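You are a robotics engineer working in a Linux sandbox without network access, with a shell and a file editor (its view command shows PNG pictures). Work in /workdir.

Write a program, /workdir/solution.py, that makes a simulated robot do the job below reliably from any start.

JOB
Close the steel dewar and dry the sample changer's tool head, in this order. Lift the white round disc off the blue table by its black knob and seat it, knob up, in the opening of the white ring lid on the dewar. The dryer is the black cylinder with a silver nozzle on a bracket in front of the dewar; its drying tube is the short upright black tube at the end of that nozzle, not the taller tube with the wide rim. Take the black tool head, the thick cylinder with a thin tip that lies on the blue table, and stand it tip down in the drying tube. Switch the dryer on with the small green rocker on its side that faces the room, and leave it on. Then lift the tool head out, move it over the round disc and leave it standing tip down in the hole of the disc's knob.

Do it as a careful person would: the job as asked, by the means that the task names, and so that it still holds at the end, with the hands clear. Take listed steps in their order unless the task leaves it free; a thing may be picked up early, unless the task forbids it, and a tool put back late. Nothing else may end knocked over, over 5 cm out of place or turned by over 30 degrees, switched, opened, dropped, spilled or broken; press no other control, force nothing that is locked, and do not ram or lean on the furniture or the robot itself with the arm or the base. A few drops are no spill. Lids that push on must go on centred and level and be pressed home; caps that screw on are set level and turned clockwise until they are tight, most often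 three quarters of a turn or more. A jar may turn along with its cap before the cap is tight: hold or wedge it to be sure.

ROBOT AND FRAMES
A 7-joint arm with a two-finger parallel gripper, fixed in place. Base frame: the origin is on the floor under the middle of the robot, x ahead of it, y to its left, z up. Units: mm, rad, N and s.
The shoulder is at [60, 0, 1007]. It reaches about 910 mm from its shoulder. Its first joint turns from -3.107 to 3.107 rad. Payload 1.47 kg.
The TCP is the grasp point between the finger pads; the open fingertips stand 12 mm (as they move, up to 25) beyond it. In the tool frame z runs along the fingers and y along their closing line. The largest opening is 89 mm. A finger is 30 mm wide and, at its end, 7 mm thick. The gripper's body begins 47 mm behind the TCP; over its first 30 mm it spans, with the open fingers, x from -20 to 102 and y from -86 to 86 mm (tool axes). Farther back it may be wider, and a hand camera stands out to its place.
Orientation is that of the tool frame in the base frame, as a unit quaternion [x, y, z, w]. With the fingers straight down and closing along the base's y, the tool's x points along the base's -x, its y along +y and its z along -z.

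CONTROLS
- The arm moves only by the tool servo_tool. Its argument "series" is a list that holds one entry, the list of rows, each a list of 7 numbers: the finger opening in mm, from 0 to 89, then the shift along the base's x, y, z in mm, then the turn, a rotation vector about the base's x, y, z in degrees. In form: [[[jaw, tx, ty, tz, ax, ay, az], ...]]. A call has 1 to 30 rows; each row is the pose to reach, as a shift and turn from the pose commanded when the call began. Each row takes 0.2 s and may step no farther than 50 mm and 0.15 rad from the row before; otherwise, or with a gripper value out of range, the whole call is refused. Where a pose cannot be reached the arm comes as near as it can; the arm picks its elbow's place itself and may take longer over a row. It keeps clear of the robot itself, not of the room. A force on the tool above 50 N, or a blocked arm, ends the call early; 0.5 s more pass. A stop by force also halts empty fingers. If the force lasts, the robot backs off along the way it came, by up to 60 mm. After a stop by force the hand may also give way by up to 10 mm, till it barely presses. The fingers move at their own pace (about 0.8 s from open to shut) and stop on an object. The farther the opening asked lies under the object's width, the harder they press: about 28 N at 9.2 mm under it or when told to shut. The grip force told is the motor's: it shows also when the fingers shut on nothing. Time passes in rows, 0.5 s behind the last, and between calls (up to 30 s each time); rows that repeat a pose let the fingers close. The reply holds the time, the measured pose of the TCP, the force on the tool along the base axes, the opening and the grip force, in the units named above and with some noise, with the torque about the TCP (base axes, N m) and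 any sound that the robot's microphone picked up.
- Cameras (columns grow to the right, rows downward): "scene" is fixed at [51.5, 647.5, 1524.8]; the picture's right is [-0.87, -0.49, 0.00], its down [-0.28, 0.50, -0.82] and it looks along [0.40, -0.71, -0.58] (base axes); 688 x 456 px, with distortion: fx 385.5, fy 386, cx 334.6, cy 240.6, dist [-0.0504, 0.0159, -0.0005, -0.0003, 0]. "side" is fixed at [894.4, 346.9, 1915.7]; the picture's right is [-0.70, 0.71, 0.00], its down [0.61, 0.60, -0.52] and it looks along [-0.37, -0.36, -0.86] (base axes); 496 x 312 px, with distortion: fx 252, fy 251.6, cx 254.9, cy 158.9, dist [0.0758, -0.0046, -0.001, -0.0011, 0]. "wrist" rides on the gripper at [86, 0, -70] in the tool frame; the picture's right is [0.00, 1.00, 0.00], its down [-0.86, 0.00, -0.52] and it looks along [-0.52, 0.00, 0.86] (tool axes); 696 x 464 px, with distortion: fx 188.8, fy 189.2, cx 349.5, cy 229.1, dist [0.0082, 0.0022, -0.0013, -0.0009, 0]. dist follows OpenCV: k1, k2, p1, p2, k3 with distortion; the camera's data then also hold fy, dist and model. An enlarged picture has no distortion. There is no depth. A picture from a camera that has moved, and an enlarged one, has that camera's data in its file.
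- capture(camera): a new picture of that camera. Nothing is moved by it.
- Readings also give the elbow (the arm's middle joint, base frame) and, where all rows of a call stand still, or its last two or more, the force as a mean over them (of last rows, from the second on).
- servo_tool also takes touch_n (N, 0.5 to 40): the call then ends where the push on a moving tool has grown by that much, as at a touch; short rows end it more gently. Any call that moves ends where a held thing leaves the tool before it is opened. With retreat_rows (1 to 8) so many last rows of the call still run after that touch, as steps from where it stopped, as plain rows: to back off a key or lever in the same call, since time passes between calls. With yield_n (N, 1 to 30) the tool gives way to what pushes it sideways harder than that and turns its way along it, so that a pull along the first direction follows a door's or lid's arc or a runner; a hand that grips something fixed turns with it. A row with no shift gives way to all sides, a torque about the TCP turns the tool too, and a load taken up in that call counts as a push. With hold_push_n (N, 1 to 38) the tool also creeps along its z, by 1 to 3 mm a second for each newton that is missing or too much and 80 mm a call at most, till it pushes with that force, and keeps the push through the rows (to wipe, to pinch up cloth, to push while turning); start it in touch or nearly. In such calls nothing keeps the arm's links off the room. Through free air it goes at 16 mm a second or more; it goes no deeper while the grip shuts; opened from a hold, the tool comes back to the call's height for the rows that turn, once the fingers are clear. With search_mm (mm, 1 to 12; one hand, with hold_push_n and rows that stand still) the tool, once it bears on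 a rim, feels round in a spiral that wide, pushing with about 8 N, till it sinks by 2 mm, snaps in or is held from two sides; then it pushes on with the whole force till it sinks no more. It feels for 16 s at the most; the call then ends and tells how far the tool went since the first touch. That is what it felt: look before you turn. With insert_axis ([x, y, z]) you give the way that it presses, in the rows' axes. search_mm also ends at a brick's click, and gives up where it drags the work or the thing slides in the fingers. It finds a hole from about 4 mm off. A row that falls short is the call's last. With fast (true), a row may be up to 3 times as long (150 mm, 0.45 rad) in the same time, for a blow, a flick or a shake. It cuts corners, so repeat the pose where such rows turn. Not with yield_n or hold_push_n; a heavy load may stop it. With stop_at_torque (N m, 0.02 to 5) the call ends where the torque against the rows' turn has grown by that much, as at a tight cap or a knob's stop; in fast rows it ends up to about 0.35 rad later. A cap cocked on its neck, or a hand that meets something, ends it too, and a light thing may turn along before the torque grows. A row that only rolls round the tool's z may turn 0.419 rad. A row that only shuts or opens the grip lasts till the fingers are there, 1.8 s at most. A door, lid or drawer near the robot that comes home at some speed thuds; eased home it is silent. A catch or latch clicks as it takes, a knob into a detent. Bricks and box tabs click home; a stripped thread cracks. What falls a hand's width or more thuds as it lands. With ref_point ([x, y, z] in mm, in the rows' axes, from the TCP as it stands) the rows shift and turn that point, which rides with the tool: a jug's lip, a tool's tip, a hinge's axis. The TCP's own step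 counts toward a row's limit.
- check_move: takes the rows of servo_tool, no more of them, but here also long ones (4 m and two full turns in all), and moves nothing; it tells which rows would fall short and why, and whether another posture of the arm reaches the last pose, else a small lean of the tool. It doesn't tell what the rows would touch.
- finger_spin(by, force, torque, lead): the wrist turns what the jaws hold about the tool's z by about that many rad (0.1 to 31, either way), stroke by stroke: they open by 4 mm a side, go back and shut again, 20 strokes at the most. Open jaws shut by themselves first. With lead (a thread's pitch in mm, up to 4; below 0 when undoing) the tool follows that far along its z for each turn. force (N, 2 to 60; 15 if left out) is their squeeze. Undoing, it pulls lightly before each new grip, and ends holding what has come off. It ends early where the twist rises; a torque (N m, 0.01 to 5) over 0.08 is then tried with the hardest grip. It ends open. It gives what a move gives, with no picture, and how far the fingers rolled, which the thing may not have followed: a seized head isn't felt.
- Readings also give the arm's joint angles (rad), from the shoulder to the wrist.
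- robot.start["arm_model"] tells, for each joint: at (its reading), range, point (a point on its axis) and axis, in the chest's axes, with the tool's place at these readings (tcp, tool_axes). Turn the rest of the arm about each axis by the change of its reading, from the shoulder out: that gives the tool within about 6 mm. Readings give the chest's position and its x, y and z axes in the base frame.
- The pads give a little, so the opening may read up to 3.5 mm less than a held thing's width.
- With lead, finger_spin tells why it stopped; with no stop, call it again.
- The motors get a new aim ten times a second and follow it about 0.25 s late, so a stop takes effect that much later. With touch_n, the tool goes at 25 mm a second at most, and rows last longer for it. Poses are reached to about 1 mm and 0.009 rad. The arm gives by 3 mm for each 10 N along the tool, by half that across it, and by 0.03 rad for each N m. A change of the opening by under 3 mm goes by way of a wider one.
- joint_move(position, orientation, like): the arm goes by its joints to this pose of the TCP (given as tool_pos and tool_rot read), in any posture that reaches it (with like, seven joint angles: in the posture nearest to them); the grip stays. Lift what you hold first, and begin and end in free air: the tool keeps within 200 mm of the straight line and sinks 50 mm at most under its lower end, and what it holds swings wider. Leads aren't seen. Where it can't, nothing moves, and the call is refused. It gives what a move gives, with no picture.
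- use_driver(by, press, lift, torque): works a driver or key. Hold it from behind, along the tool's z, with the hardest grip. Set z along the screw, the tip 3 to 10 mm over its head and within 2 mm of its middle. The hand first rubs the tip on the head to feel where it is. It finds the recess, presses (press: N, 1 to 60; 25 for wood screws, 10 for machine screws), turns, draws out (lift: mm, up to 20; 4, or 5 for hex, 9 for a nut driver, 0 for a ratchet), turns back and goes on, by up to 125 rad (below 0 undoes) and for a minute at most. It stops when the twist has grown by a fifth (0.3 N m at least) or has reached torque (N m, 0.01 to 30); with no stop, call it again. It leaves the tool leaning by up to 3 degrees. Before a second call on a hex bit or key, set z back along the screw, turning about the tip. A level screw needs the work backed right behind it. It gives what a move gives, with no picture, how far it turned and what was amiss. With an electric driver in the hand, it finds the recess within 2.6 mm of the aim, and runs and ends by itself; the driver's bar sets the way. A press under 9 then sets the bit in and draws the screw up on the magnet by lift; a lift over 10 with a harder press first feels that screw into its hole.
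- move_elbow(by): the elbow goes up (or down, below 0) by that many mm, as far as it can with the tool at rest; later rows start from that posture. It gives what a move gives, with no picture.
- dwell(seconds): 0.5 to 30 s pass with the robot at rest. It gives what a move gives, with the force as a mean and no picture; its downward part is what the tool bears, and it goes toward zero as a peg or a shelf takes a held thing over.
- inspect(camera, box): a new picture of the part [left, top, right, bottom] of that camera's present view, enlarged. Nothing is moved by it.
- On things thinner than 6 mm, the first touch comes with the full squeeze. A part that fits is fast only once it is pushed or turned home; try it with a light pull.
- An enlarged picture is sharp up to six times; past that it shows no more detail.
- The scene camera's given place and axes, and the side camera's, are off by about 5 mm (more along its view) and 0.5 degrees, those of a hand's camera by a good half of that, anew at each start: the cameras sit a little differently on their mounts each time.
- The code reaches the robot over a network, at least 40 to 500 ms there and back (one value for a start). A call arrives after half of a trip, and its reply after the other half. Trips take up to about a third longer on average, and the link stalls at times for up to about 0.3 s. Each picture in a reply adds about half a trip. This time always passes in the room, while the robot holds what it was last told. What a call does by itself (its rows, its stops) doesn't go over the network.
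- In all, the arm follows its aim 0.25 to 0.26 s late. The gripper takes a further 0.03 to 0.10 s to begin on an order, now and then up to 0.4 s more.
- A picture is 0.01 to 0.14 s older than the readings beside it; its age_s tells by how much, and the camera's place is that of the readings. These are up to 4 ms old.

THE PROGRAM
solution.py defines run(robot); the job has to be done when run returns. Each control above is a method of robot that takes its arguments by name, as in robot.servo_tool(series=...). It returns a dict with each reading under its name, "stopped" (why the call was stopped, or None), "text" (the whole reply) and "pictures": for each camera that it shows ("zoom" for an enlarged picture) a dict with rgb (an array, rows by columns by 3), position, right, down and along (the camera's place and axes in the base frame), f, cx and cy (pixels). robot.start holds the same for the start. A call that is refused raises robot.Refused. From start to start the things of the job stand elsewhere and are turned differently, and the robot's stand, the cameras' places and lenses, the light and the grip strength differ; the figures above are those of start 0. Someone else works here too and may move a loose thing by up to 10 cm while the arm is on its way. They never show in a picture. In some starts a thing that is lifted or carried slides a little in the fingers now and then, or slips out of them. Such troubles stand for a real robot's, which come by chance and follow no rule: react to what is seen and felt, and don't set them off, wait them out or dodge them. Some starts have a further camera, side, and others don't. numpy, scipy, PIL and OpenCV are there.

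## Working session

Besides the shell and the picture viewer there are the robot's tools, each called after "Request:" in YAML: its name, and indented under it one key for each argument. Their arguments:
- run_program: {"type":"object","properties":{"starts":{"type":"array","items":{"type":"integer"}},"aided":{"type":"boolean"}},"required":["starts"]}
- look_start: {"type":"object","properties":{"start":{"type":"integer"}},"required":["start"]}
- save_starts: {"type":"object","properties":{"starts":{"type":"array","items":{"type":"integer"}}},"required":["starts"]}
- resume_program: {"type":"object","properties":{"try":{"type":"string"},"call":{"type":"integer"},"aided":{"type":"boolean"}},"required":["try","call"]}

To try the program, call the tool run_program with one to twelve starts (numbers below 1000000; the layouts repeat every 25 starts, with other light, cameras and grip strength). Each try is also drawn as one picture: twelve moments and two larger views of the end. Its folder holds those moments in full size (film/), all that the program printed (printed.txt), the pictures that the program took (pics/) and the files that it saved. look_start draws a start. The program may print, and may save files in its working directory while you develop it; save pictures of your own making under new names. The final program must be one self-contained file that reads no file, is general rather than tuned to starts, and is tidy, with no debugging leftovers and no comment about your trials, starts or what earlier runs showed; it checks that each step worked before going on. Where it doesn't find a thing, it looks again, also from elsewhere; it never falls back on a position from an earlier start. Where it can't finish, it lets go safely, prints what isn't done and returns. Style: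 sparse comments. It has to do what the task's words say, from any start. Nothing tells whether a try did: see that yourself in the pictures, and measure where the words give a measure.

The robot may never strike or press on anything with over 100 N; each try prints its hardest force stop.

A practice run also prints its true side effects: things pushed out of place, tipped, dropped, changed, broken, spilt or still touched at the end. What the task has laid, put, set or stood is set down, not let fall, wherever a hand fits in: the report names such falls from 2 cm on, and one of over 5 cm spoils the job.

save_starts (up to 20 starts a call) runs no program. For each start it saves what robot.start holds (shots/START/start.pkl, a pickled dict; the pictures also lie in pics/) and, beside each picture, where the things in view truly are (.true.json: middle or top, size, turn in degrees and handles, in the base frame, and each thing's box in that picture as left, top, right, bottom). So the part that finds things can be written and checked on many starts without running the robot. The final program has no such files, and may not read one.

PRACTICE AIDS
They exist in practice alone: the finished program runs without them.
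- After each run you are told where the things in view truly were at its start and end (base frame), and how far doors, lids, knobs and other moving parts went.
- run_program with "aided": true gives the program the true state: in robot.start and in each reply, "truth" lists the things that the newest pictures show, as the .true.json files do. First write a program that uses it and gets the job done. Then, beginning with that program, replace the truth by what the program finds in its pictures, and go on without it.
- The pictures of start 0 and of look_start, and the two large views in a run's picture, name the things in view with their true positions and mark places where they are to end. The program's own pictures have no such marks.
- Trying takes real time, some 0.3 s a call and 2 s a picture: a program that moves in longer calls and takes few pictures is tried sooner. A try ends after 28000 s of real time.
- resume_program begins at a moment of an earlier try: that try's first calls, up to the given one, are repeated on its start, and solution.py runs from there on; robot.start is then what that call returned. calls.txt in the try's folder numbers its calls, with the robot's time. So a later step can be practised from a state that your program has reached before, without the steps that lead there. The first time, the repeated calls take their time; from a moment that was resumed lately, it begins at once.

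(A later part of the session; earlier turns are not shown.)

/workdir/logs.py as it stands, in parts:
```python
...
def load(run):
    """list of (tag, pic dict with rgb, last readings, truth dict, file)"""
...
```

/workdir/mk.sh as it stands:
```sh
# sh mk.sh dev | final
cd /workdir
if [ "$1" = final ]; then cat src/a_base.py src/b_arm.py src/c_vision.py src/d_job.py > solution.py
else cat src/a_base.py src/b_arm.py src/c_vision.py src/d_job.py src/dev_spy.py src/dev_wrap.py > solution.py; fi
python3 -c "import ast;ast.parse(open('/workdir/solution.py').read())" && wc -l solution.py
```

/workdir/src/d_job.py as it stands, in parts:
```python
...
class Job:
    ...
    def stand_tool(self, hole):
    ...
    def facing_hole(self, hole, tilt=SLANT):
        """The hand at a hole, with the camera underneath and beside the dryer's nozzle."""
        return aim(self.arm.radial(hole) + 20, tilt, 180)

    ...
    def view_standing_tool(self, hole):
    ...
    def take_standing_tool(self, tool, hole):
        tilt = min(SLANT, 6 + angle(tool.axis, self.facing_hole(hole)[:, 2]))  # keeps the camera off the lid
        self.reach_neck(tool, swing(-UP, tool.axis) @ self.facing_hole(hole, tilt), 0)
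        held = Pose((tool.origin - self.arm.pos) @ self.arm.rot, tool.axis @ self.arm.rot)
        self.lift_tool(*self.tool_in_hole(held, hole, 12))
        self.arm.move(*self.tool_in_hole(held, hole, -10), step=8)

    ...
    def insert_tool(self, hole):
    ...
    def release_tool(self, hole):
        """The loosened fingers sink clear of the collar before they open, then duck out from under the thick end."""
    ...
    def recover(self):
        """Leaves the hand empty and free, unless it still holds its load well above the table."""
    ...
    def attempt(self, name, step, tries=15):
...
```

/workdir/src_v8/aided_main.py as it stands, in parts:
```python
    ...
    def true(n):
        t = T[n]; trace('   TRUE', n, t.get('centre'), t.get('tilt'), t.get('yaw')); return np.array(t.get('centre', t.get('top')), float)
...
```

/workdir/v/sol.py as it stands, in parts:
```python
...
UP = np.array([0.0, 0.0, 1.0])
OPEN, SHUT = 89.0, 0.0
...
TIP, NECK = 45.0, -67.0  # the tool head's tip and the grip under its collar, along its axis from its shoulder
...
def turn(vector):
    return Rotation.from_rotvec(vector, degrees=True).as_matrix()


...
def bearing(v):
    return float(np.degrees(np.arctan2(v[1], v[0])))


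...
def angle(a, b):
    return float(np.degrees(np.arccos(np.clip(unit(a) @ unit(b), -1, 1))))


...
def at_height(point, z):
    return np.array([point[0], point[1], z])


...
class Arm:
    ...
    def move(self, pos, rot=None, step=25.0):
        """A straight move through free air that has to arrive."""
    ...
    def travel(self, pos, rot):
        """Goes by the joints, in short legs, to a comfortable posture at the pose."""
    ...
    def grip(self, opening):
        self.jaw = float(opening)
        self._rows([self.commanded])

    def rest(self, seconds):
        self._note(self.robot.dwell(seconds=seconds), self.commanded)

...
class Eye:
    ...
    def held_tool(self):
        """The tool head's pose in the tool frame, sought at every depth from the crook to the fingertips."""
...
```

```bash
cd /workdir; cat src/c_vision.py; cat src/dev_spy.py src/dev_wrap.py; cat src/exp29.py src/exp30.py; cat t65.py; cat armconst.py | head -20; cat tr.py pick.py
```

```text
class Pose(NamedTuple):
    """Where a round thing is: a point on its axis, and the axis."""
    origin: np.ndarray
    axis: np.ndarray = UP

    def at(self, distance):
        return self.origin + distance * self.axis


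class Picture:
    def __init__(self, data):
        self.rgb = np.asarray(data["rgb"], np.float32)
        self.eye = np.array(data["position"], float)
        self.axes = Rotation.from_matrix([data["right"], data["down"], data["along"]]).as_matrix()
        self.focal = np.array([data["f"], data.get("fy", data["f"])])
        self.middle = np.array([data["cx"], data["cy"]])
        self.dist = np.array(data.get("dist", np.zeros(5)), float)

    def remount(self, error):
        """Corrects the camera's place by a shift and a turn, both in its own axes."""
        self.eye = self.eye + error[:3] @ self.axes
        self.axes = turn(error[3:]).T @ self.axes
        return self

    def project(self, points):
        local = (points - self.eye) @ self.axes.T
        xy = np.clip(local[..., :2] / np.maximum(local[..., 2:], 1e-3), -2.2, 2.2)
        k1, k2, p1, p2, _ = self.dist
        square = (xy * xy).sum(-1, keepdims=True)
        xy = xy * (1 + square * (k1 + square * k2) + 2 * xy @ [[p2], [p1]]) + square * [p2, p1]
        return self.middle + self.focal * xy

    def shades(self, points, tone):
        """A mix of the colour channels at points in the room; nan outside the picture."""
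        pixels = self.project(points).astype(np.float32)
        return cv2.remap(self.rgb @ np.float32(tone), pixels, None, cv2.INTER_LINEAR, borderValue=np.nan)


class Shape:
    """The edges by which a round thing is known, as samples along its rims and walls."""

    def __init__(self, *edges, tone=(0.33, 0.34, 0.33)):
        self.level, self.radius, self.phase, self.light, self.cap, self.is_wall = np.vstack(edges).T
        self.tone = tone

    @staticmethod
    def ring(level, radius, light, count):
        """A whole circle; light is 1 where its outside is the lighter side, else -1."""
        return [[level, radius, phase, light, 0, 0] for phase in np.arange(count) * 360 / count]

    @staticmethod
    def end(level, radius, cap, phases):
        """The outline of a dark cylinder's end that faces along (1) or against (-1) the axis."""
        return [[level, radius, side * phase, 1, cap, 0] for phase in phases for side in (1, -1)]

    @staticmethod
    def wall(first, last, radius, count):
        """Both sides of a dark cylinder."""
        return [[level, radius, side, 1, 0, 1] for level in np.linspace(first, last, count) for side in (1, -1)]

    def outline(self, pose, eye):
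        """Edge points and, square to the line of sight, their directions toward the lighter side."""
        origin, axis = pose.origin[..., None, :], pose.axis[..., None, :]
        height = dot(eye - origin, axis)
        toward = eye - origin - height[..., None] * axis + 1e-6
        grazing = np.arccos(np.minimum(self.radius / np.linalg.norm(toward, axis=-1), 1))
        phase = np.radians(np.where(self.cap * (height - self.level) > 0, 180 - self.phase, self.phase))
        phase = np.where(self.is_wall, self.phase * grazing, phase)[..., None]
        radial = np.cos(phase) * unit(toward) + np.sin(phase) * np.cross(axis, unit(toward))
        points = origin + self.level[:, None] * axis + self.radius[:, None] * radial
        across = unit(np.cross(np.where(self.is_wall[:, None], axis, np.cross(axis, radial)), points - eye))
        return points, across * (self.light * np.sign(dot(across, radial + self.cap[:, None] * axis)))[..., None]

    def match(self, picture, poses, reach):
        """For many poses, how well the shades this far to either side of the edges agree: -1 to 1."""
        origins, axes = np.broadcast_arrays(*poses)
        scores = []
        for k in range(0, len(origins), 4000):
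            points, across = self.outline(Pose(origins[k:k + 4000], axes[k:k + 4000]), picture.eye)
            light, dark = (picture.shades(points + side * reach * across, self.tone) for side in (1, -1))
            scores.append(np.nan_to_num(np.tanh(8 * (light - dark) / (abs(light + dark) + 20))).mean(-1))
        return np.concatenate(scores)

    def search(self, picture, poses, reach, count=4):
        """The best few poses, well apart from each other."""
        origins, axes = np.broadcast_arrays(*poses)
        scores, found = self.match(picture, poses, reach), []
        for _ in range(count):
            k = scores.argmax()
            if scores[k] > 0.2:
                found.append(Pose(origins[k], axes[k]))
            scores[(np.linalg.norm(origins - origins[k], axis=1) < 3 * reach) & (axes @ axes[k] > 0.998)] = 0
        return found

    def edges(self, picture, pose, reach):
        """Model points, the planes of sight of the edges seen near them, and each point's gap to its plane."""
        points, across = self.outline(pose, picture.eye)
        pixel = norm(points.mean(0) - picture.eye) / picture.focal[0]
        steps = np.arange(-reach - 2 * pixel, reach + 2 * pixel, pixel / 4)
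        shades = picture.shades(points[:, None] + steps[:, None] * across[:, None], self.tone)
        seen = np.isfinite(shades).all(1)
        points, across, shades = points[seen], across[seen], shades[seen]
        slope = gaussian_filter1d(shades, 4, order=1)
        peak = (slope > np.roll(slope, 1, 1)) & (slope >= np.roll(slope, -1, 1)) & (abs(steps) < reach + pixel)
        strength = peak * 14 * slope / (abs(shades) + 25)
        best = (np.sqrt(np.maximum(strength, 0)) / (1 + (steps / (reach + pixel)) ** 2)).argmax(1)
        clear = strength[np.arange(len(best)), best] > 0.06
        return points[clear], across[clear], -steps[best[clear]], max(pixel, 0.4), seen.sum()

    def fit(self, pictures, pose, slack, reach=6.0, mount_slack=(1e-6, 1e-6)):
        """Refines a pose. slack is how far it may be off: sideways, in height, in tilt and in heading.
        Returns the pose, the share of the edges that agree with it, and the camera's mounting error."""
        stiffness = 1 / np.repeat([*slack, *mount_slack], [2, 1, 2, 1, 3, 3]) ** 2
        total = np.zeros(12)
        for window in np.r_[reach, np.geomspace(reach, 1.0, 5), 1.0]:
            views = [copy(picture).remount(total[6:]) for picture in pictures]
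            rows, gaps, pixels, seen = [], [], [], 0
            for view in views:
                points, across, gap, pixel, count = self.edges(view, pose, window)
                spin = np.radians(np.cross(points - pose.origin, across))
                pan = np.radians(np.cross(across, points - view.eye))
                rows.append(np.hstack([across, spin, -across @ view.axes.T, pan @ view.axes.T]))
                gaps.append(gap)
                pixels.append(np.full(len(gap), pixel))
                seen += max(count, 0.7 * len(self.level))
            rows, gaps, pixels = np.vstack(rows), np.concatenate(gaps), np.concatenate(pixels)
            step = np.zeros(12)
            for scale in np.geomspace(window / 2, window / 8, 6):
                weights = 1 / (1 + ((gaps + rows @ step) / (scale + pixels / 3)) ** 2) ** 2 / pixels ** 2
                step = -np.linalg.solve(rows.T * weights @ rows + np.diag(stiffness),
                                        rows.T * weights @ gaps + stiffness * total)
            total += step
            pose = Pose(pose.origin + step[:3], turn(step[3:6]) @ pose.axis)
        return pose, (abs(gaps + rows @ step) < 0.8 * pixels + 0.2).sum() / seen, total[6:]

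    def best(self, picture, poses, reach, slack):
        """The best fitting pose near any of these and its quality, or (None, 0)."""
        fits = [self.fit([picture], pose, slack, reach + 1)[:2] for pose in self.search(picture, poses, reach)]
        return max(fits, key=lambda fit: fit[1], default=(None, 0.0))


def grid(centre, half, step):
    """Points of a level circular patch."""
    ticks = np.arange(-half, half + step / 2, step)
    offsets = np.stack(np.meshgrid(ticks, ticks, [0.0]), -1).reshape(-1, 3)
    return centre + offsets[np.linalg.norm(offsets, axis=1) <= half + step / 2]


def combine(origins, axes):
    return Pose(np.repeat(origins, len(axes), 0), np.tile(axes, (len(origins), 1)))


def around(pose, half, step, spread=0):
    """Poses shifted up to half sideways and turned up to spread about the vertical."""
    axes = [turn(k * UP) @ pose.axis for k in np.arange(-spread, spread + 0.1, 0.75 * step)]
    return combine(grid(pose.origin, half, step), axes)


class Thing(NamedTuple):
    name: str
    sketch: Shape  # a few edges, for searching wide pictures
    shape: Shape
    step: float  # of that search
    span: tuple  # levels along the axis, and the radius round them, that a close-up has to show
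    slack: tuple
    quality: float


# Origins: the seat in the lid, the underside of the disc, the tube's mouth, the shoulder behind the tool's tip.
ring, end, wall = Shape.ring, Shape.end, Shape.wall
HEAD_EDGES = end(-139.5, 28, -1, (10, 30, 50)) + wall(-136, -109, 28, 8)
BODY_EDGES = end(-106, 28, 1, (50, 56, 62, 68)) + end(-95.6, 19.6, 1, (56, 63, 70)) + wall(-78, -5, 14.55, 14)
TIP_EDGES = end(-0.2, 14.55, 1, (34, 41, 48, 55)) + wall(18, 43, 5.7, 6) + end(45, 5.7, 1, (5, 20, 35, 50))
NOT_BLACK, BLUE = (-0.5, 0, 1.5), (-1, 0, 1.15)

LID = Thing("ring lid", Shape(ring(-2.3, 84.6, 1, 16), ring(9.8, 157.2, -1, 20)),
            Shape(ring(-2.3, 84.6, 1, 60), ring(9.8, 157.2, -1, 60)), 10, ([5], 170), (20, 10, 0.01, 0.01), 0.6)
DISC = Thing("disc", Shape(ring(11.9, 35.8, 1, 12), ring(6.6, 95, -1, 20)),
             Shape(ring(11.9, 35.8, 1, 32), ring(31, 21.4, -1, 24), ring(31, 10.5, 1, 16), ring(6.6, 95, -1, 48)),
             10, ([10], 110), (20, 5, 3, 0.01), 0.5)
UPTURNED_DISC = Thing("upturned disc", Shape(ring(30, 95, -1, 24)),
                      Shape(ring(30, 95, -1, 48), ring(30, 10.5, 1, 24)), 10, ([30], 110), (20, 3, 3, 0.01), 0.7)
TUBE = Thing("drying tube", Shape(ring(0, 14.5, 1, 12), ring(0, 19.8, 1, 12)),
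             Shape(ring(0, 14.5, 1, 36), ring(0, 19.8, 1, 24)), 3, ([0], 60), (5, 0.5, 0.01, 0.01), 0.65)
TOOL = Thing("tool head",
             Shape(wall(-130, -112, 28, 2), end(-106, 28, 1, [50]), wall(-82, -8, 14.55, 6), end(0, 14.55, 1, [45]),
                   wall(22, 36, 5.7, 2), end(45, 5.7, 1, [10]), tone=BLUE),
             Shape(HEAD_EDGES, BODY_EDGES, TIP_EDGES, tone=NOT_BLACK), 8, ([-130, 40], 45), (10, 1, 0.3, 10), 0.6)
STANDING_TOOL = Shape(HEAD_EDGES, BODY_EDGES, tone=NOT_BLACK)
HELD_TOOL = Shape(wall(-45, -5, 14.55, 12), wall(4, 12, 5.4, 3), TIP_EDGES, tone=NOT_BLACK)


def green_patch(picture):
    """The line of sight to the largest green patch and its height as an angle, or None."""
    red, green, blue = cv2.split(cv2.GaussianBlur(picture.rgb, (0, 0), 1))
    mask = (green > 1.45 * red + 8) & (green > 1.15 * blue + 2)
    boxes = cv2.connectedComponentsWithStats(mask.astype(np.uint8))[2][1:]
    if not len(boxes) or boxes[:, 4].max() < 40:
        return None
    box = boxes[boxes[:, 4].argmax()]
    middle = box[:2] + (box[2:4] - 1) / 2
    return unit(np.r_[(middle - picture.middle) / picture.focal, 1] @ picture.axes), box[3] / picture.focal[1]


class Eye:
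    """The wrist camera."""

    def __init__(self, robot, arm):
        self.robot, self.arm = robot, arm
        self.lens = Picture(robot.start["pictures"]["wrist"])
        self.place, self.axes = (self.lens.eye - arm.pos) @ arm.rot, self.lens.axes @ arm.rot
        self.error = np.zeros(6)

    def face(self, target, side, tilt, distance):
        """Takes the camera to where it sees the target above the fingers."""
        rot = aim(self.arm.radial(target) + side, tilt)
        pos = target - rot @ (distance * unit(self.axes[2] - 0.14 * self.axes[1]) + self.place)
        self.arm.go(self.arm.within_reach(at_height(pos, max(pos[2], CLEAR - 45)), rot), rot)

    def wide(self):
        return Picture(self.robot.capture(camera="wrist")["pictures"]["wrist"]).remount(self.error)

    def zoom(self, pose, levels, radius):
        """A close-up of everything within the radius of these levels on a pose's axis."""
        lens = self.lens
        lens.eye, lens.axes = self.arm.pos + self.arm.rot @ self.place, self.axes @ self.arm.rot.T
        offsets = radius * np.vstack([lens.axes[:2], -lens.axes[:2]])
        pixels = lens.project(np.vstack([pose.at(level) + offsets for level in levels]))
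        corner = np.array(lens.rgb.shape[1::-1]) - 1
        box = np.r_[np.clip(pixels.min(0), 0, corner - 40), np.clip(pixels.max(0), 40, corner)]
        reply = self.robot.inspect(camera="wrist", box=box.astype(int).tolist())
        return Picture(reply["pictures"]["zoom"]).remount(self.error)

    def measure(self, thing, rough, half=18):
        """The thing's pose from a close-up, or None if it is not near the rough pose."""
        step = 0.3 * thing.step
        poses = around(rough, half, step, 12 * (thing is TOOL))
        pose, quality = thing.shape.best(self.zoom(rough, *thing.span), poses, step, thing.slack)
        return pose if quality > thing.quality else None

    def locate(self, hints, *things):
        """Searches round the hinted poses, then all round the robot, each time from another side.
        Returns the first of the things that it finds, and its pose."""
        sweep = [hints[-1]._replace(origin=at_height(self.arm.model.shoulder + 560 * heading(k), hints[-1].origin[2]))
                 for k in (45, 0, 90, -45, -90)]
        for hint, (side, tilt) in zip(hints + hints[-1:] + sweep, cycle([(0, 35), (-25, 42), (25, 28)])):
            self.face(hint.origin, side, tilt, 320)
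            picture = self.wide()
            for thing in things:
                poses = around(hint, 240, thing.step, 180 * (thing is TOOL))
                for rough in thing.sketch.search(picture, poses, 0.85 * thing.step):
                    pose = self.measure(thing, rough)
                    if pose:
                        return thing, pose
        raise Trouble(f"the {things[0].name} is not to be found")

    def calibrate(self, lid):
        """Views the lid from four sides, which gives its place and the camera's true mounting."""
        self.error, pictures = np.zeros(6), []
        for side, tilt in ((0, 35), (-70, 35), (0, 8), (70, 35)):
            self.face(lid.origin, side, tilt, 270)
            pictures.append(self.zoom(lid, *LID.span))
        lid, quality, error = LID.shape.fit(pictures, lid, (20, 0.1, 0.01, 0.01), 8, (5, 0.5))
        if quality < LID.quality:
            raise Trouble("the views of the ring lid do not agree")
        self.error = error
        return Pose(at_height(lid.origin, SEAT))

    def hand_view(self):
        """A close-up of what the fingers hold, with the camera's place given in the tool frame."""
        self.arm.rest(0.6)
        pos, rot = self.arm.pos, self.arm.rot
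        picture = self.zoom(Pose(pos, rot @ turn([0, SLANT + 8, 0])[:, 2]), [0, 110], 35)
        picture.eye, picture.axes = (picture.eye - pos) @ rot, picture.axes @ rot
        return picture

    def held_tool(self):
        """The tool head's pose in the tool frame, sought at every depth from the crook to the fingertips."""
        picture, fits = self.hand_view(), []
        axes = np.array([aim(lean, 180 - slant)[:, 2] for slant in range(40, 104, 3) for lean in range(-12, 13, 6)])
        for deepest in (-40, -22, -4, 14):
            necks = combine(np.arange(deepest, deepest + 18, 3)[:, None] * UP, axes)
            origins = np.vstack([necks.at(level - NECK) for level in range(-8, 25, 4)])
            fits.append(HELD_TOOL.best(picture, Pose(origins, np.resize(axes, origins.shape)), 2.5, (20, 20, 10, 10)))
        held, quality = max(fits, key=lambda fit: fit[1])
        if quality < 0.7:
            raise Trouble("the tool head is not seen in the fingers")
        return held

    def still_holds(self, held):
        return HELD_TOOL.fit([self.hand_view()], held, (0.3, 0.3, 0.3, 0.3), 1.5)[1] > 0.4

    def standing_tool(self, hole):
        """The pose of the tool head if it stands or leans in the hole, else None."""
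        places, axes = combine(grid(hole, 6, 3), unit(grid(-140 * UP, 42, 3.5)))
        lean = axes * [-1, -1, 0]
        poses = Pose(places + 20 * lean + 14.5 * np.sqrt(dot(lean, lean))[:, None] * UP, axes)
        pose, quality = STANDING_TOOL.best(self.zoom(Pose(hole), [0, 130], 45), poses, 2.5, (4, 2, 10, 10))
        return pose if quality > 0.55 and norm(pose.origin - hole) < 14 else None

import pickle as _pickle
_TRACE = []
def trace(*a): _TRACE.append(' '.join(str(x) for x in a))
class Spy:
    def __init__(self, robot):
        self.r = robot; self.Refused = robot.Refused; self.start = dict(robot.start); self.n = 0; self.log = []
        if 'arm_model' not in self.start: self.start.update(ARMSTART)
        self.truth = {t['name']: t for t in robot.start.get('truth', [])}
        self.tag = 'start'; self.last = robot.start
        self._keep('start', {}, robot.start)
    def _keep(self, name, kw, o):
        self.log.append(dict(call=name, tag=self.tag, kw={k: v for k, v in kw.items() if k != 'series'}, out={k: v for k, v in o.items() if k != 'pictures'},
                             pics={k: {**{a: b for a, b in p.items() if a != 'rgb'}, 'png': cv2.imencode('.jpg', p['rgb'], [1, 98, cv2.IMWRITE_JPEG_SAMPLING_FACTOR, cv2.IMWRITE_JPEG_SAMPLING_FACTOR_444])[1] if SAVE_PICS else None} for k, p in o.get('pictures', {}).items()}, last={k: v for k, v in self.last.items() if k not in ('pictures', 'truth')}))
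    def save(self):
        _pickle.dump(self.log, open('log.pkl', 'wb')); open('trace.txt', 'w').write('\n'.join(_TRACE) + '\n')
    def __getattr__(self, name):
        def call(**kw):
            self.n += 1
            try: o = getattr(self.r, name)(**kw)
            except self.r.Refused as e:
                trace('#%d %s REFUSED %s' % (self.n, name, e)); raise
            self.truth.update({t['name']: t for t in o.get('truth', [])})
            if 'tool_pos' in o:
                self.last = o
                extra = [l for l in o['text'].splitlines() if l.startswith(('heard', 'out of'))]
                trace('#%d %s t=%.0f p=%s F=%s o=%s q=%s %s %s' % (self.n, name[:5], o['t'], o['tool_pos'], o['ft_force'], o['opening'], np.round(o['joint angles'], 2).tolist(), (o['stopped'] or '')[:90], extra or ''))
            else:
                trace('#%d %s %s' % (self.n, name, self.tag), *['| %s %s t%s y%s' % (t['name'], t.get('centre'), t.get('tilt'), t.get('yaw')) for t in o.get('truth', []) if t['name'] in ('round disc', 'tool head')])
            self._keep(name, kw, o)
            return o
        return call
SAVE_PICS = True

import sys as _sys, time as _time, traceback as _tb
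def _r(v): return np.round(np.asarray(v, float), 1).tolist()
def _instrument():
    best = Shape.best
    def traced(self, picture, poses, reach, slack):
        pose, q = best(self, picture, poses, reach, slack)
        trace('      BEST %s q=%.2f' % (_sys._getframe(1).f_code.co_name, q), *([] if pose is None else [_r(pose.origin), 'tilt %.1f az %.0f' % (min(angle(pose.axis, UP), angle(pose.axis, -UP)), bearing(pose.axis))]))
        return pose, q
    Shape.best = traced
    fit = Shape.fit
    def traced_fit(self, *a, **k):
        out = fit(self, *a, **k)
        if _sys._getframe(1).f_code.co_name == 'still_holds': trace('      STILL q=%.2f' % out[1])
        return out
    Shape.fit = traced_fit
    def wrap_method(cls, name):
        f = getattr(cls, name)
        def g(self, *a, **k):
            old = self.robot.tag; self.robot.tag = name + ('-' + a[0].name.split()[-1] if a and isinstance(a[0], Thing) else '')
            if name not in ('measure', 'held_tool', 'still_holds', 'standing_tool'): trace('>>', self.robot.tag)
            try:
                out = f(self, *a, **k)
                if name == 'calibrate': trace('      CAL', _r(out.origin), np.round(self.error, 2).tolist(), self.robot.truth.get('ring lid seat', {}).get('top'))
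                if name == 'find_rocker': trace('      ROCKER', _r(out), self.robot.truth.get('dryer switch', {}).get('centre'))
                return out
            except Exception as e:
                if cls is Job and name in ('find_lid', 'find_tube', 'seat_disc', 'stand_tool', 'switch_on', 'clear_hand', 'put_back'): trace('!! %s after call %d: %s' % (name, self.robot.n, e))
                raise
            finally: self.robot.tag = old
        g.__name__ = name
        setattr(cls, name, g)
    for n in ('locate', 'measure', 'calibrate', 'held_tool', 'still_holds', 'standing_tool'): wrap_method(Eye, n)
    for n in ('find_lid', 'find_tube', 'seat_disc', 'take_disc', 'carry_disc', 'lay_disc', 'stand_tool', 'take_lying_tool', 'take_standing_tool', 'view_standing_tool', 'roll_tool', 'insert_tool', 'carry_tool', 'release_tool', 'turn_disc_over', 'switch_on', 'find_rocker', 'clear_hand', 'recover', 'put_back'): wrap_method(Job, n)
_instrument()
_run = run
def run(robot):
    robot = Spy(robot)
    try: _run(robot)
    finally: robot.save()

def _run(robot):
    o = robot.dwell(seconds=0.5); c = robot.capture(camera='wrist')
    robot.start = {**robot.start, **o, 'pictures': c['pictures']}
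    job = Job(robot); arm = job.arm; T = robot.truth
    job.eye.error = np.array(ERR)
    robot.capture(camera='scene')
    hole = job.knob = job.tool_hole = at_height(T['round disc']['centre'], 1039.); job.lid = at_height(hole, SEAT); job.along_table = 90
    def state(tag):
        robot.capture(camera='scene'); t = T['tool head']
        print(tag, (np.array(t['centre']) - hole).round(0), 't', t['tilt'], 'disc', T['round disc']['centre'])
    for az in AZ:
        tool = job.view_standing_tool(hole)
        if not tool: print('lost'); return
        rot = job.facing_hole(hole, 60 if 90 < az < 270 else 70)
        job.reach_neck(tool, rot, 0); job.shut()
        d = heading(bearing(rot[:, 2]) + az); R = turn(14 * np.cross(UP, d)); pivot = hole - 20 * UP
        arm.line(arm.pos + 4 * UP, step=2)
        arm.line(pivot + R @ (tool.at(NECK) - pivot) + 5 * UP, R @ rot, step=3, touch=10)
        arm.grip(35); arm.line(arm.pos - 4 * UP, step=2, touch=5); arm.grip(OPEN)
        arm.line(at_height(arm.pos - 17 * rot[:, 2], 1104), step=4); arm.line(arm.pos - 60 * rot[:, 2], step=15); arm.move(*job.stand_back(hole))
        state('leaned %d' % az)
        tool = job.view_standing_tool(hole)
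        print('   seen', tool and round(angle(tool.axis, -UP), 1))
        job.attempt('stand', lambda: job.stand_tool(hole), 4)
        state('   after')

def _run(robot):
    o = robot.dwell(seconds=0.5); c = robot.capture(camera='wrist')
    robot.start = {**robot.start, **o, 'pictures': c['pictures']}
    job = Job(robot); arm = job.arm; T = robot.truth; arm.jaw = SHUT
    hole = np.array([628.4, -84.0, MOUTH]); rot = job.facing_hole(hole)
    def state(tag):
        robot.capture(camera='wrist'); t = T['tool head']
        print(tag, ((arm.pos - hole) @ turn(bearing(rot[:, 2]) * UP)).round(0), 'tilt %.0f' % angle(arm.rot[:, 2], -UP), arm.opening, arm.state['ft_force'], '| tool', ((np.array(t['centre']) - hole) @ turn(bearing(rot[:, 2]) * UP)).round(0), 't', t['tilt'])
    state('in'); arm.grip(35); state('loose'); arm.grip(OPEN); state('open')
    arm.move(at_height(arm.pos - 17 * rot[:, 2], hole[2] - NECK), rot, step=4); state('ducked')
    for k in range(4):
        arm.move(arm.pos - 15 * rot[:, 2], step=15); state('back')
import re,sys
for run in sys.argv[1:]:
    L=open('runs/'+run+'/trace.txt').read().splitlines()
    a=[i for i,l in enumerate(L) if l.startswith('>> carry_tool')][0]
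    b=[i for i,l in enumerate(L) if l.startswith('>> view_standing')][0]
    print('==',run)
    for l in L[a:b+4]:
        if l.startswith('>>') or 'dwell' in l: continue
        l=re.sub(r'\| round disc .*?\|','|',l); l=re.sub(r' q=\[.*?\]','',l).replace('stopped in row','STOP').replace('the force on the tool changed by as much as was asked; the commanded po','touch').replace(', ',' ')
        if 'BEST held' in l and float(re.search(r'q=(\S+)',l).group(1))<0.75: continue
        print(l[:120])
ARMSTART={'arm_model': {'at': [-0.94091, -0.20682, 0.0, 1.42942, 0.0, 1.91899, 2.20086], 'range': [[-3.05433, 3.05433], [-2.02458, 2.05949], [-3.05433, 3.05433], [-0.05236, 3.15905], [-3.05433, 3.05433], [-1.65806, 3.10669], [-3.05433, 3.05433]], 'point': [[60.0, 0.0, 0.0], [60.0, 0.0, 0.0], [24.6, 48.6, 286.8], [54.8, 7.1, 297.5], [228.9, -231.7, 487.2], [228.9, -231.7, 487.2], [273.7, -293.1, 390.2]], 'axis': [[0.0, 0.0, 1.0], [0.8081, 0.5891, 0.0], [-0.1209, 0.1659, 0.9787], [0.8081, 0.5891, 0.0], [0.5538, -0.7596, 0.3412], [0.8081, 0.5891, 0.0], [0.0, 0.0, -1.0]], 'slides': [False, False, False, False, False, False, False], 'tcp': [273.7, -293.1, 240.4], 'tool_axes': [[-1.0, 0.0002, 0.0], [0.0002, 1.0, 0.0], [0.0, 0.0, -1.0]]}, 'chest axes': [[1.0, -0.0002, 0.0], [0.0002, 1.0, 0.0], [0.0, 0.0, 1.0]], 'chest position': [-0.1, -0.1, 1006.9]}
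import sys,re
# tr.py run [from-pattern [lines]] : compact trace
L=open('runs/'+sys.argv[1]+'/trace.txt').read().splitlines()
if len(sys.argv)>2:
    k=[i for i,l in enumerate(L) if re.search(sys.argv[2],l)]; k=k[0] if k else 0
    L=L[max(0,k-int(sys.argv[4]) if len(sys.argv)>4 else k):k+(int(sys.argv[3]) if len(sys.argv)>3 else 40)]
for l in L:
    l=re.sub(r' q=\[.*?\]','',l).replace('stopped in row','STOP').replace('the force on the tool changed by as much as was asked; the commanded po','touch').replace(', ',' ')
    print(l[:170])
# pick.py RUN N... : the pictures of these traced calls as v/pN.png
import sys,pickle,cv2
L=pickle.load(open('runs/'+sys.argv[1]+'/log.pkl','rb'))
T=[l for l in open('runs/'+sys.argv[1]+'/trace.txt') if l.startswith('#') and 'REFUSED' not in l]
idx={int(l[1:].split()[0]):i+1 for i,l in enumerate(T)}
for n in sys.argv[2:]:
    e=L[idx[int(n)]]
    for k,p in e['pics'].items(): cv2.imwrite('v/p%s.png'%n,cv2.imdecode(p['png'],1)[...,::-1])
```

```bash
cd /workdir; ls runs | tail -30; python3 t65.py 066_start41; python3 tr.py 066_start41 '>> release_tool' 16
```

```text
062_start83
062_start85
062_start94
063_start51
063_start55
063_start57
063_start59
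063_start63
063_start66
063_start67
063_start68
063_start70
063_start71
063_start73
063_start74
064_start73
065_start51
066_start30
066_start31
066_start32
066_start34
066_start38
066_start40
066_start41
066_start42
066_start43
066_start45
066_start46
066_start48
067_start41
== 066_start41
#66 servo t=180 p=[102.4 780.4 1014.0] F=[0.3 -0.1 -4.8] o=29.2  
#67 joint t=183 p=[102.8 778.5 1199.9] F=[-0.4 0.1 -5.4] o=32.2  
#68 joint t=186 p=[587.5 433.4 1215.3] F=[-0.5 0.1 -4.0] o=32.2  
#69 joint t=188 p=[627.9 -85.4 1200.4] F=[0.2 -0.7 -3.3] o=32.2  
#70 joint t=191 p=[628.4 -82.1 1093.2] F=[0.8 -0.2 -4.1] o=32.2  
#72 inspect held_tool | tool head [596.0 -89.0 1052.0] t2 y23.0
      BEST held_tool q=0.79 [84.6 2.0 -38.3] tilt 82.9 az 1
      BEST held_tool q=0.79 [84.6 2.0 -38.4] tilt 82.8 az 1
#73 servo t=198 p=[672.1 -73.5 1066.8] F=[-1.2 0.3 -3.2] o=32.2  
#75 inspect still_holds | tool head [637.0 -82.0 1028.0] t5 y23.0
      STILL q=0.76
#76 servo t=202 p=[678.5 -73.6 1042.3] F=[0.7 0.3 -4.6] o=32.2  
#78 inspect still_holds | tool head [641.0 -82.0 1006.0] t9 y23.0
      STILL q=0.86
#79 servo t=207 p=[668.3 -75.5 1014.4] F=[0.3 0.0 -4.3] o=32.2  
#80 servo t=208 p=[668.4 -75.3 1014.8] F=[-0.6 -0.4 0.8] o=34.9  
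#81 servo t=210 p=[668.4 -75.3 1014.6] F=[-1.2 0.1 -0.3] o=34.9  
#82 servo t=211 p=[668.3 -75.4 1014.6] F=[0.0 -0.9 -0.1] o=88.3  
#83 servo t=214 p=[652.4 -77.8 994.8] F=[0.1 0.2 -0.7] o=88.3  
#85 servo t=217 p=[594.2 -88.4 1017.3] F=[0.8 -0.2 -4.1] o=88.3  
#86 servo t=219 p=[552.0 -46.8 1062.1] F=[-1.0 0.1 0.1] o=88.3  ['heard: thud thud thud']
#87 servo t=220 p=[552.3 -46.9 1062.0] F=[-0.5 0.6 0.2] o=88.3  
#88 inspect standing_tool | tool head [181.0 -208.0 20.0] t83 y-44.0
      BEST standing_tool q=0.22 [630.7 -92.1 931.3] tilt 17.9 az 156
>> release_tool
#80 servo t=208 p=[668.4 -75.3 1014.8] F=[-0.6 -0.4 0.8] o=34.9  
#81 servo t=210 p=[668.4 -75.3 1014.6] F=[-1.2 0.1 -0.3] o=34.9  
#82 servo t=211 p=[668.3 -75.4 1014.6] F=[0.0 -0.9 -0.1] o=88.3  
#83 servo t=214 p=[652.4 -77.8 994.8] F=[0.1 0.2 -0.7] o=88.3  
#84 dwell t=215 p=[652.5 -77.8 994.9] F=[-1.3 0.4 -0.4] o=88.3  
#85 servo t=217 p=[594.2 -88.4 1017.3] F=[0.8 -0.2 -4.1] o=88.3  
#86 servo t=219 p=[552.0 -46.8 1062.1] F=[-1.0 0.1 0.1] o=88.3  ['heard: thud thud thud']
>> view_standing_tool
#87 servo t=220 p=[552.3 -46.9 1062.0] F=[-0.5 0.6 0.2] o=88.3  
#88 inspect standing_tool | round disc [526.0 360.0 1023.0] t0 y45.0 | tool head [181.0 -208.0 20.0] t83 y-44.0
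      BEST standing_tool q=0.22 [630.7 -92.1 931.3] tilt 17.9 az 156
#89 servo t=223 p=[549.1 -23.1 1061.6] F=[1.0 0.2 -0.5] o=88.3  
#90 inspect standing_tool | round disc [526.0 360.0 1023.0] t0 y45.0 | tool head [184.0 -211.0 20.0] t83 y-44.0
      BEST standing_tool q=0.34 [631.3 -85.5 928.3] tilt 10.3 az -7
#91 servo t=225 p=[539.7 -50.3 1093.1] F=[-0.4 -0.1 0.1] o=88.3  
```

```bash
cd /workdir; grep CAL runs/066_start41/trace.txt; sed -n 1,200p runs/066_start41/calls.txt | cut -c1-110 | sed -n 55,110p; cat runs/067*/printed.txt
```

```text
      CAL [528.9, 362.3, 1008.0] [0.66, -1.47, 5.44, -0.34, -0.17, -0.32] [528.0, 362.0, 1008.0]
55 154.5 s servo_tool
56 157.7 s servo_tool
57 158.2 s inspect
58 160.3 s servo_tool
59 162.4 s servo_tool
60 164.1 s dwell
61 167.8 s servo_tool
62 169.3 s dwell
63 169.7 s inspect
64 173.8 s joint_move
65 178.1 s servo_tool
66 179.6 s servo_tool
67 183.1 s joint_move
68 185.9 s joint_move
69 187.9 s joint_move
70 190.8 s joint_move
71 192.3 s dwell
72 192.8 s inspect
73 197.5 s servo_tool
74 199.0 s dwell
75 199.4 s inspect
76 201.6 s servo_tool
77 203.1 s dwell
78 203.5 s inspect
79 206.7 s servo_tool
80 208.5 s servo_tool
81 209.6 s servo_tool
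82 211.3 s servo_tool
83 213.6 s servo_tool
84 215.3 s dwell
85 217.2 s servo_tool
86 218.9 s servo_tool
87 220.1 s servo_tool
88 220.5 s inspect
89 222.8 s servo_tool
90 223.2 s inspect
91 225.3 s servo_tool
92 225.7 s inspect
93 228.5 s dwell
94 229.7 s servo_tool
95 231.6 s servo_tool
96 232.7 s servo_tool
97 234.4 s servo_tool
98 234.8 s inspect
99 236.9 s servo_tool
100 237.3 s inspect
101 239.6 s servo_tool
102 240.0 s inspect
103 243.2 s servo_tool
104 246.4 s joint_move
105 248.6 s joint_move
106 249.0 s capture
107 253.5 s inspect
108 254.4 s inspect
109 255.4 s inspect
110 256.2 s inspect
in [41.  0. 88.] tilt 88 31.6 [-0.4, 0.3, -3.0] | tool [21. -1. 57.] t 11
loose [41.  0. 88.] tilt 89 35.3 [0.4, 0.7, -4.8] | tool [16. -2. 53.] t 6
open [42.  0. 87.] tilt 89 88.7 [-0.6, 0.0, -4.2] | tool [17. -1. 52.] t 6
ducked [27.  2. 66.] tilt 70 88.7 [-0.7, -0.8, 0.8] | tool [-343. -886. -908.] t 83
back [13.  1. 71.] tilt 70 88.7 [-0.2, -0.6, 0.4] | tool [-343. -886. -908.] t 83
back [-1.  1. 76.] tilt 70 88.7 [0.5, -1.0, 0.5] | tool [-343. -886. -908.] t 83
back [-15.   1.  82.] tilt 70 88.7 [0.0, 0.1, -0.1] | tool [-343. -886. -908.] t 83
back [-30.   1.  87.] tilt 70 88.7 [0.9, 0.0, -0.4] | tool [-343. -886. -908.] t 83
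```

```bash
cd /workdir; for r in 066_start30 066_start31 066_start32 066_start34 066_start38; do python3 t65.py $r | tail -12; done; python3 - <<'E'
import json,glob
f=sorted(glob.glob('start0/pics/*.true.json')+glob.glob('shots/0/pics/*scene*.true.json'))
print(f)
d=json.load(open(f[0]))
for t in (d if isinstance(d,list) else d.get('things',d)): print({k:v for k,v in t.items() if k!='box'})
E
```

```text
#76 inspect still_holds | tool head [601.0 -90.0 1003.0] t15 y24.0
      STILL q=0.71
#77 servo t=160 p=[619.0 -86.4 998.2] F=[0.0 1.6 -0.5] o=29.4 STOP 15: touch 
#78 servo t=162 p=[619.0 -86.4 997.1] F=[-0.4 -0.6 0.8] o=34.9  
#79 servo t=164 p=[618.4 -86.3 989.1] F=[-0.2 -0.3 0.2] o=34.9  
#80 servo t=165 p=[618.4 -86.2 989.3] F=[0.4 -0.6 0.3] o=88.8  
#81 servo t=167 p=[601.7 -89.2 992.3] F=[-0.4 0.4 0.1] o=88.8  
#83 servo t=170 p=[545.5 -100.8 1011.9] F=[-0.2 -0.3 -0.6] o=88.8  
#84 servo t=171 p=[552.8 -48.5 1060.0] F=[0.1 1.2 1.0] o=88.8  
#85 servo t=172 p=[552.9 -48.6 1059.5] F=[0.1 0.5 0.0] o=88.8  
#86 inspect standing_tool | tool head [623.0 -86.0 975.0] t0 y23.0
      BEST standing_tool q=0.86 [628.8 -84.9 928.0] tilt 1.6 az -9
#76 inspect still_holds | tool head [671.0 -118.0 1006.0] t6 y20.0
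      STILL q=0.84
#77 servo t=174 p=[700.3 -114.6 1012.7] F=[-0.4 -0.2 -4.6] o=30.7  
#78 servo t=176 p=[700.6 -113.2 1012.2] F=[0.0 0.6 0.5] o=34.5  
#79 servo t=177 p=[700.4 -113.3 1011.4] F=[-0.4 0.4 0.5] o=34.5  
#80 servo t=179 p=[700.1 -113.4 1011.1] F=[-0.3 0.1 0.3] o=88.7  
#81 servo t=181 p=[684.2 -115.2 993.7] F=[-0.9 0.0 0.1] o=88.7  
#83 servo t=184 p=[628.6 -124.0 1013.9] F=[-0.6 -0.5 0.5] o=88.7  
#84 servo t=186 p=[590.9 -80.6 1059.6] F=[0.2 0.6 0.2] o=88.7  
#85 servo t=187 p=[591.1 -80.8 1059.4] F=[-0.1 0.5 -0.8] o=88.7  
#86 inspect standing_tool | tool head [664.0 -116.0 976.0] t9 y20.0
      BEST standing_tool q=0.91 [665.5 -121.0 928.4] tilt 8.1 az -122
#78 inspect still_holds | tool head [364.0 -537.0 1004.0] t15 y-28.0
      STILL q=0.72
#79 servo t=178 p=[377.6 -547.0 997.3] F=[1.6 -0.8 -1.0] o=29.3 STOP 16: touch 
#80 servo t=179 p=[377.5 -547.1 997.6] F=[-0.5 -0.4 -0.6] o=34.9  
#81 servo t=181 p=[376.7 -546.8 989.9] F=[-0.1 0.9 0.1] o=34.9  
#82 servo t=182 p=[376.9 -546.7 989.6] F=[-0.4 0.3 -0.3] o=88.9  
#83 servo t=184 p=[364.2 -537.1 992.6] F=[0.0 -0.3 0.3] o=88.9  
#85 servo t=187 p=[320.0 -502.4 1012.0] F=[0.0 -0.3 0.3] o=88.9  
#86 servo t=189 p=[364.6 -471.3 1057.5] F=[-0.2 -0.2 0.6] o=88.9  
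#87 servo t=190 p=[364.3 -472.2 1057.6] F=[-0.7 -0.4 0.1] o=88.9  
#88 inspect standing_tool | tool head [380.0 -550.0 975.0] t0 y-28.0
      BEST standing_tool q=0.88 [383.1 -551.8 927.7] tilt 1.0 az -58
#83 inspect still_holds | tool head [636.0 -155.0 1007.0] t6 y20.0
      STILL q=0.89
#84 servo t=178 p=[666.1 -150.4 1013.3] F=[-0.1 -0.5 -0.9] o=32.1  
#85 servo t=181 p=[666.1 -150.4 1013.5] F=[-0.2 0.9 0.7] o=34.8  
#86 servo t=182 p=[665.5 -151.2 1011.2] F=[-0.4 -0.2 0.3] o=34.8  
#87 servo t=183 p=[665.5 -151.2 1011.2] F=[-0.3 -0.5 -0.4] o=88.8  
#88 servo t=186 p=[649.9 -152.1 994.2] F=[-1.2 -0.1 0.7] o=88.8  
#90 servo t=189 p=[592.5 -157.5 1013.6] F=[-0.1 -0.1 -0.2] o=88.8  
#91 servo t=190 p=[558.7 -110.5 1060.2] F=[-0.6 0.3 -0.5] o=88.8  
#92 servo t=191 p=[559.0 -110.8 1060.0] F=[0.7 -0.3 0.5] o=88.8  
#93 inspect standing_tool | tool head [622.0 -156.0 975.0] t0 y20.0
      BEST standing_tool q=0.84 [627.5 -154.4 927.6] tilt 1.4 az -10
#114 inspect still_holds | tool head [369.0 -593.0 1006.0] t15 y85.0
      STILL q=0.72
#115 servo t=220 p=[380.8 -599.9 997.0] F=[0.9 0.5 -0.8] o=29.7 STOP 16: touch 
#116 servo t=222 p=[379.6 -599.2 994.8] F=[-1.0 -0.3 -0.2] o=34.7  
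#117 servo t=224 p=[378.2 -598.9 986.1] F=[-0.5 1.2 0.3] o=34.7  
#118 servo t=225 p=[378.3 -598.8 986.1] F=[-0.3 -0.8 0.9] o=88.8  
#119 servo t=227 p=[364.9 -587.2 991.4] F=[0.8 0.4 -0.8] o=88.8  
#121 servo t=230 p=[321.6 -548.4 1009.2] F=[-0.7 -0.7 -1.1] o=88.8  
#122 servo t=231 p=[368.7 -520.5 1059.4] F=[-0.1 0.5 -0.2] o=88.8  
#123 servo t=232 p=[369.0 -520.5 1059.9] F=[-0.9 -0.1 0.1] o=88.8  
#124 inspect standing_tool | tool head [385.0 -608.0 975.0] t0 y86.0
      BEST standing_tool q=0.81 [385.2 -604.5 927.6] tilt 0.4 az 179
['shots/0/pics/000_scene.true.json']
{'name': 'round disc', 'centre': [680.0, 203.0, 815.0], 'size': [190.0, 190.0, 31.0], 'yaw': 91.0, 'tilt': 0, 'foot_top_z': [800.0, 831.0]}
{'name': 'ring lid seat', 'top': [679.0, -218.0, 1008.0], 'size': [192.0, 192.0], 'yaw': -90.0}
{'name': 'tool head', 'centre': [652.0, 422.0, 825.0], 'size': [66.0, 57.0, 185.0], 'yaw': -90.0, 'tilt': 83, 'foot_top_z': [776.0, 873.0]}
{'name': 'drying tube', 'top': [435.0, -604.0, 882.0], 'size': [29.0, 29.0], 'yaw': -90.0}
{'name': 'disc port', 'top': [680.0, 203.0, 786.0], 'size': [21.0, 21.0], 'yaw': 91.0}
```

```bash
cd /workdir; python3 - <<'E'
s=open('src/d_job.py').read()
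old="arm.move(at_height(arm.pos - 17 * rot[:, 2], hole[2] - NECK), rot, step=4)"
new="arm.move(at_height(hole - 17 * rot[:, 2], hole[2] - NECK), rot, step=4)"
assert old in s
open('src/d_job.py','w').write(s.replace(old,new))
E
grep CAL runs/066_start30/trace.txt; grep -n "BEST measure" runs/066_start30/trace.txt | head -5
cat > src/exp31.py <<'E'

def _run(robot):
    o = robot.dwell(seconds=0.5); c = robot.capture(camera='wrist')
    robot.start = {**robot.start, **o, 'pictures': c['pictures']}
    job = Job(robot); arm = job.arm; T = robot.truth
    job.eye.error = np.array(ERR)
    hole = job.tube = job.tool_hole = np.array(HOLE); job.lid = np.array(LIDP); job.along_table = bearing(job.lid - hole) + 32.3
    rot = job.facing_hole(hole); F = turn(bearing(rot[:, 2]) * UP)
    def state(tag):
        robot.capture(camera='wrist'); t = T['tool head']
        print('  ', tag, ((arm.pos - hole) @ F).round(0), 'tilt %.0f' % angle(arm.rot[:, 2], -UP), arm.opening, arm.state['ft_force'], '| tool', ((np.array(t['centre']) - hole) @ F).round(0), 't', t['tilt'])
    for tilt, gap in CASES:
        tool = job.view_standing_tool(hole)
        if not tool: print('lost'); return
        try:
            job.take_standing_tool(tool, hole)
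            arm.move(arm.pos + 40 * UP, step=15)
            place = hole + 165 * UP
            arm.travel(place, job.facing_hole(place, tilt))
            arm.grip(gap); arm.rest(1); arm.grip(SHUT)
            arm.travel(place, job.facing_hole(place, 95))
            held = job.eye.held_tool()
            print(tilt, gap, 'held', held.origin.round(0), 'slant %.0f' % angle(held.axis, UP), arm.opening)
            job.insert_tool(hole); state('in')
            job.release_tool(hole); state('out')
        except Trouble as e:
            print('   trouble', e); state('at trouble'); job.recover()
            job.attempt('stand', lambda: job.stand_tool(hole), 2); state('after')
E
```

```text
      CAL [527.7, 361.1, 1008.0] [2.09, 0.77, -0.74, 0.17, -0.07, -0.06] [528.0, 362.0, 1008.0]
6:      BEST measure q=0.85 [526.5, 362.1, 1006.9] tilt 0.0 az 28
22:      BEST measure q=0.88 [628.0, -83.7, 926.7] tilt 0.0 az -175
25:      BEST measure q=0.88 [627.8, -83.9, 926.9] tilt 0.0 az 173
33:      BEST measure q=1.00 [331.6, 602.8, 800.3] tilt 0.1 az 88
38:      BEST measure q=0.99 [331.9, 602.7, 800.1] tilt 0.2 az 31
```

```bash
cd /workdir; sh mk.sh dev; cat armconst.py src/exp31.py >> solution.py; cat >> solution.py <<'E'
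ERR=[2.09, 0.77, -0.74, 0.17, -0.07, -0.06]; HOLE=[627.8,-83.9,926.7]; LIDP=[527.7,361.1,1008.]
CASES=[(100,34),(105,35),(110,35),(100,36),(105,33),(110,34),(105,36),(100,35)]
E
sed -n 84,88p runs/066_start30/calls.txt
```

```text
1064 solution.py
84 171.1 s servo_tool
85 171.9 s servo_tool
86 172.0 s inspect
87 174.5 s servo_tool
88 176.1 s servo_tool
```

Request:
resume_program:
  try: "066_start30"
  call: 85
  aided: true

```text
start 30: the program ran to its end; ended at 583 s after 274 calls; force stops 0; side effects: none; picture: runs/068_start30/film.png
truly, at the start (base frame, mm): round disc middle [332.0, 603.0, 815.0], turned 52.0 degrees; ring lid seat top [528.0, 362.0, 1008.0], turned -45.0 degrees; tool head middle [56.0, 795.0, 825.0], turned -45.0 degrees; drying tube top [628.0, -84.0, 882.0], turned -45.0 degrees; disc port top [332.0, 603.0, 786.0], turned 52.0 degrees
truly, at the end (base frame, mm): round disc middle [527.0, 361.0, 1023.0], turned -32.0 degrees; ring lid seat top [528.0, 362.0, 1008.0], turned -45.0 degrees; tool head middle [626.0, -84.0, 975.0], turned -2.0 degrees; drying tube top [628.0, -84.0, 882.0], turned -45.0 degrees; disc port top [527.0, 361.0, 994.0], turned -32.0 degrees; arm power lead middle [783.0, 78.0, 804.0]; arm signal lead middle [800.0, 56.0, 802.0]; arm power plug middle [809.0, 126.0, 816.0], turned -112.0 degrees; control pendant middle [887.0, -49.0, 835.0], turned -45.0 degrees; red stop button middle [905.0, 5.0, 860.0], slid to 0.0 (shut 0.0, open 5.0); ring lid middle [528.0, 362.0, 1005.0], turned -45.0 degrees; arm signal plug middle [856.0, 120.0, 805.0], turned -108.0 degrees; blue sample puck middle [600.0, 340.0, 862.0], turned -45.0 degrees
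truly, parts that move: right mirror knob turns from -150 (shut) to 150 (open) degrees: 40 at the start, 40 to 40 on the way, 40 at the end; goniometer turntable turns from -16 (shut) to 16 (open) degrees: 0 at the start, 0 to 0 on the way, 0 at the end; red stop button slides from 0 (shut) to 5 (open) mm: 0 at the start, 0 to 0 on the way, 0 at the end
100 34 held [ 80.  -8. -17.] slant 84 40.1
   in [28.  1. 79.] tilt 82 40.1 [-0.3, -0.4, -2.7] | tool [-1. -2. 48.] t 2
   out [-67.  51. 134.] tilt 70 88.5 [0.0, 0.4, -0.1] | tool [-1. -3. 48.] t 0
105 35 held [ 87.  -0. -39.] slant 97 36.7
   in [42. -0. 90.] tilt 89 36.7 [1.4, 1.3, 0.9] | tool [ 6. -2. 50.] t 7
   out [-66.  52. 133.] tilt 70 89.1 [-0.2, -0.2, 0.6] | tool [-1. -3. 48.] t 0
110 35 held [ 87.  -0. -39.] slant 97 34.1
   in [41. -1. 90.] tilt 89 34.1 [1.2, 0.1, 1.9] | tool [ 4. -2. 50.] t 7
   out [-66.  50. 132.] tilt 70 88.9 [-0.4, -0.6, -0.2] | tool [-4. -1. 48.] t 0
100 36 held [ 75.   0. -28.] slant 93 29.5
   in [32. -0. 83.] tilt 87 29.5 [0.1, -0.6, -0.4] | tool [ 1. -0. 56.] t 4
   out [-68.  50. 134.] tilt 70 88.7 [0.7, -0.8, -0.2] | tool [ 3. -4. 48.] t 0
105 33 held [ 82.  -1. -40.] slant 99 33.0
   in [42.  1. 89.] tilt 89 33.0 [0.2, 1.4, 0.3] | tool [ 4.  1. 50.] t 8
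   out [-66.  51. 134.] tilt 70 88.7 [-0.1, -0.6, -1.0] | tool [-10.  -0.  48.] t 0
110 34 held [ 85.   0. -38.] slant 97 36.3
   in [42. -0. 89.] tilt 88 36.3 [-0.3, 0.4, 2.2] | tool [ 4.  1. 50.] t 8
   out [-67.  51. 134.] tilt 70 88.8 [0.2, -0.6, 1.0] | tool [-2.  0. 48.] t 0
105 36 held [ 87.  -0. -39.] slant 97 35.2
   in [42. -0. 89.] tilt 88 35.2 [-1.2, 0.8, 2.6] | tool [ 4.  0. 50.] t 8
   out [-65.  49. 135.] tilt 70 88.3 [-0.2, 0.6, 0.2] | tool [-9. -0. 48.] t 0
100 35 held [ 88.   0. -26.] slant 92 37.8
   in [33. -1. 89.] tilt 86 37.8 [-0.9, 0.2, -0.4] | tool [ 3.  0. 49.] t 5
   out [-65.  49. 134.] tilt 70 88.8 [0.2, -0.6, -0.3] | tool [-2.  0. 48.] t 0
```

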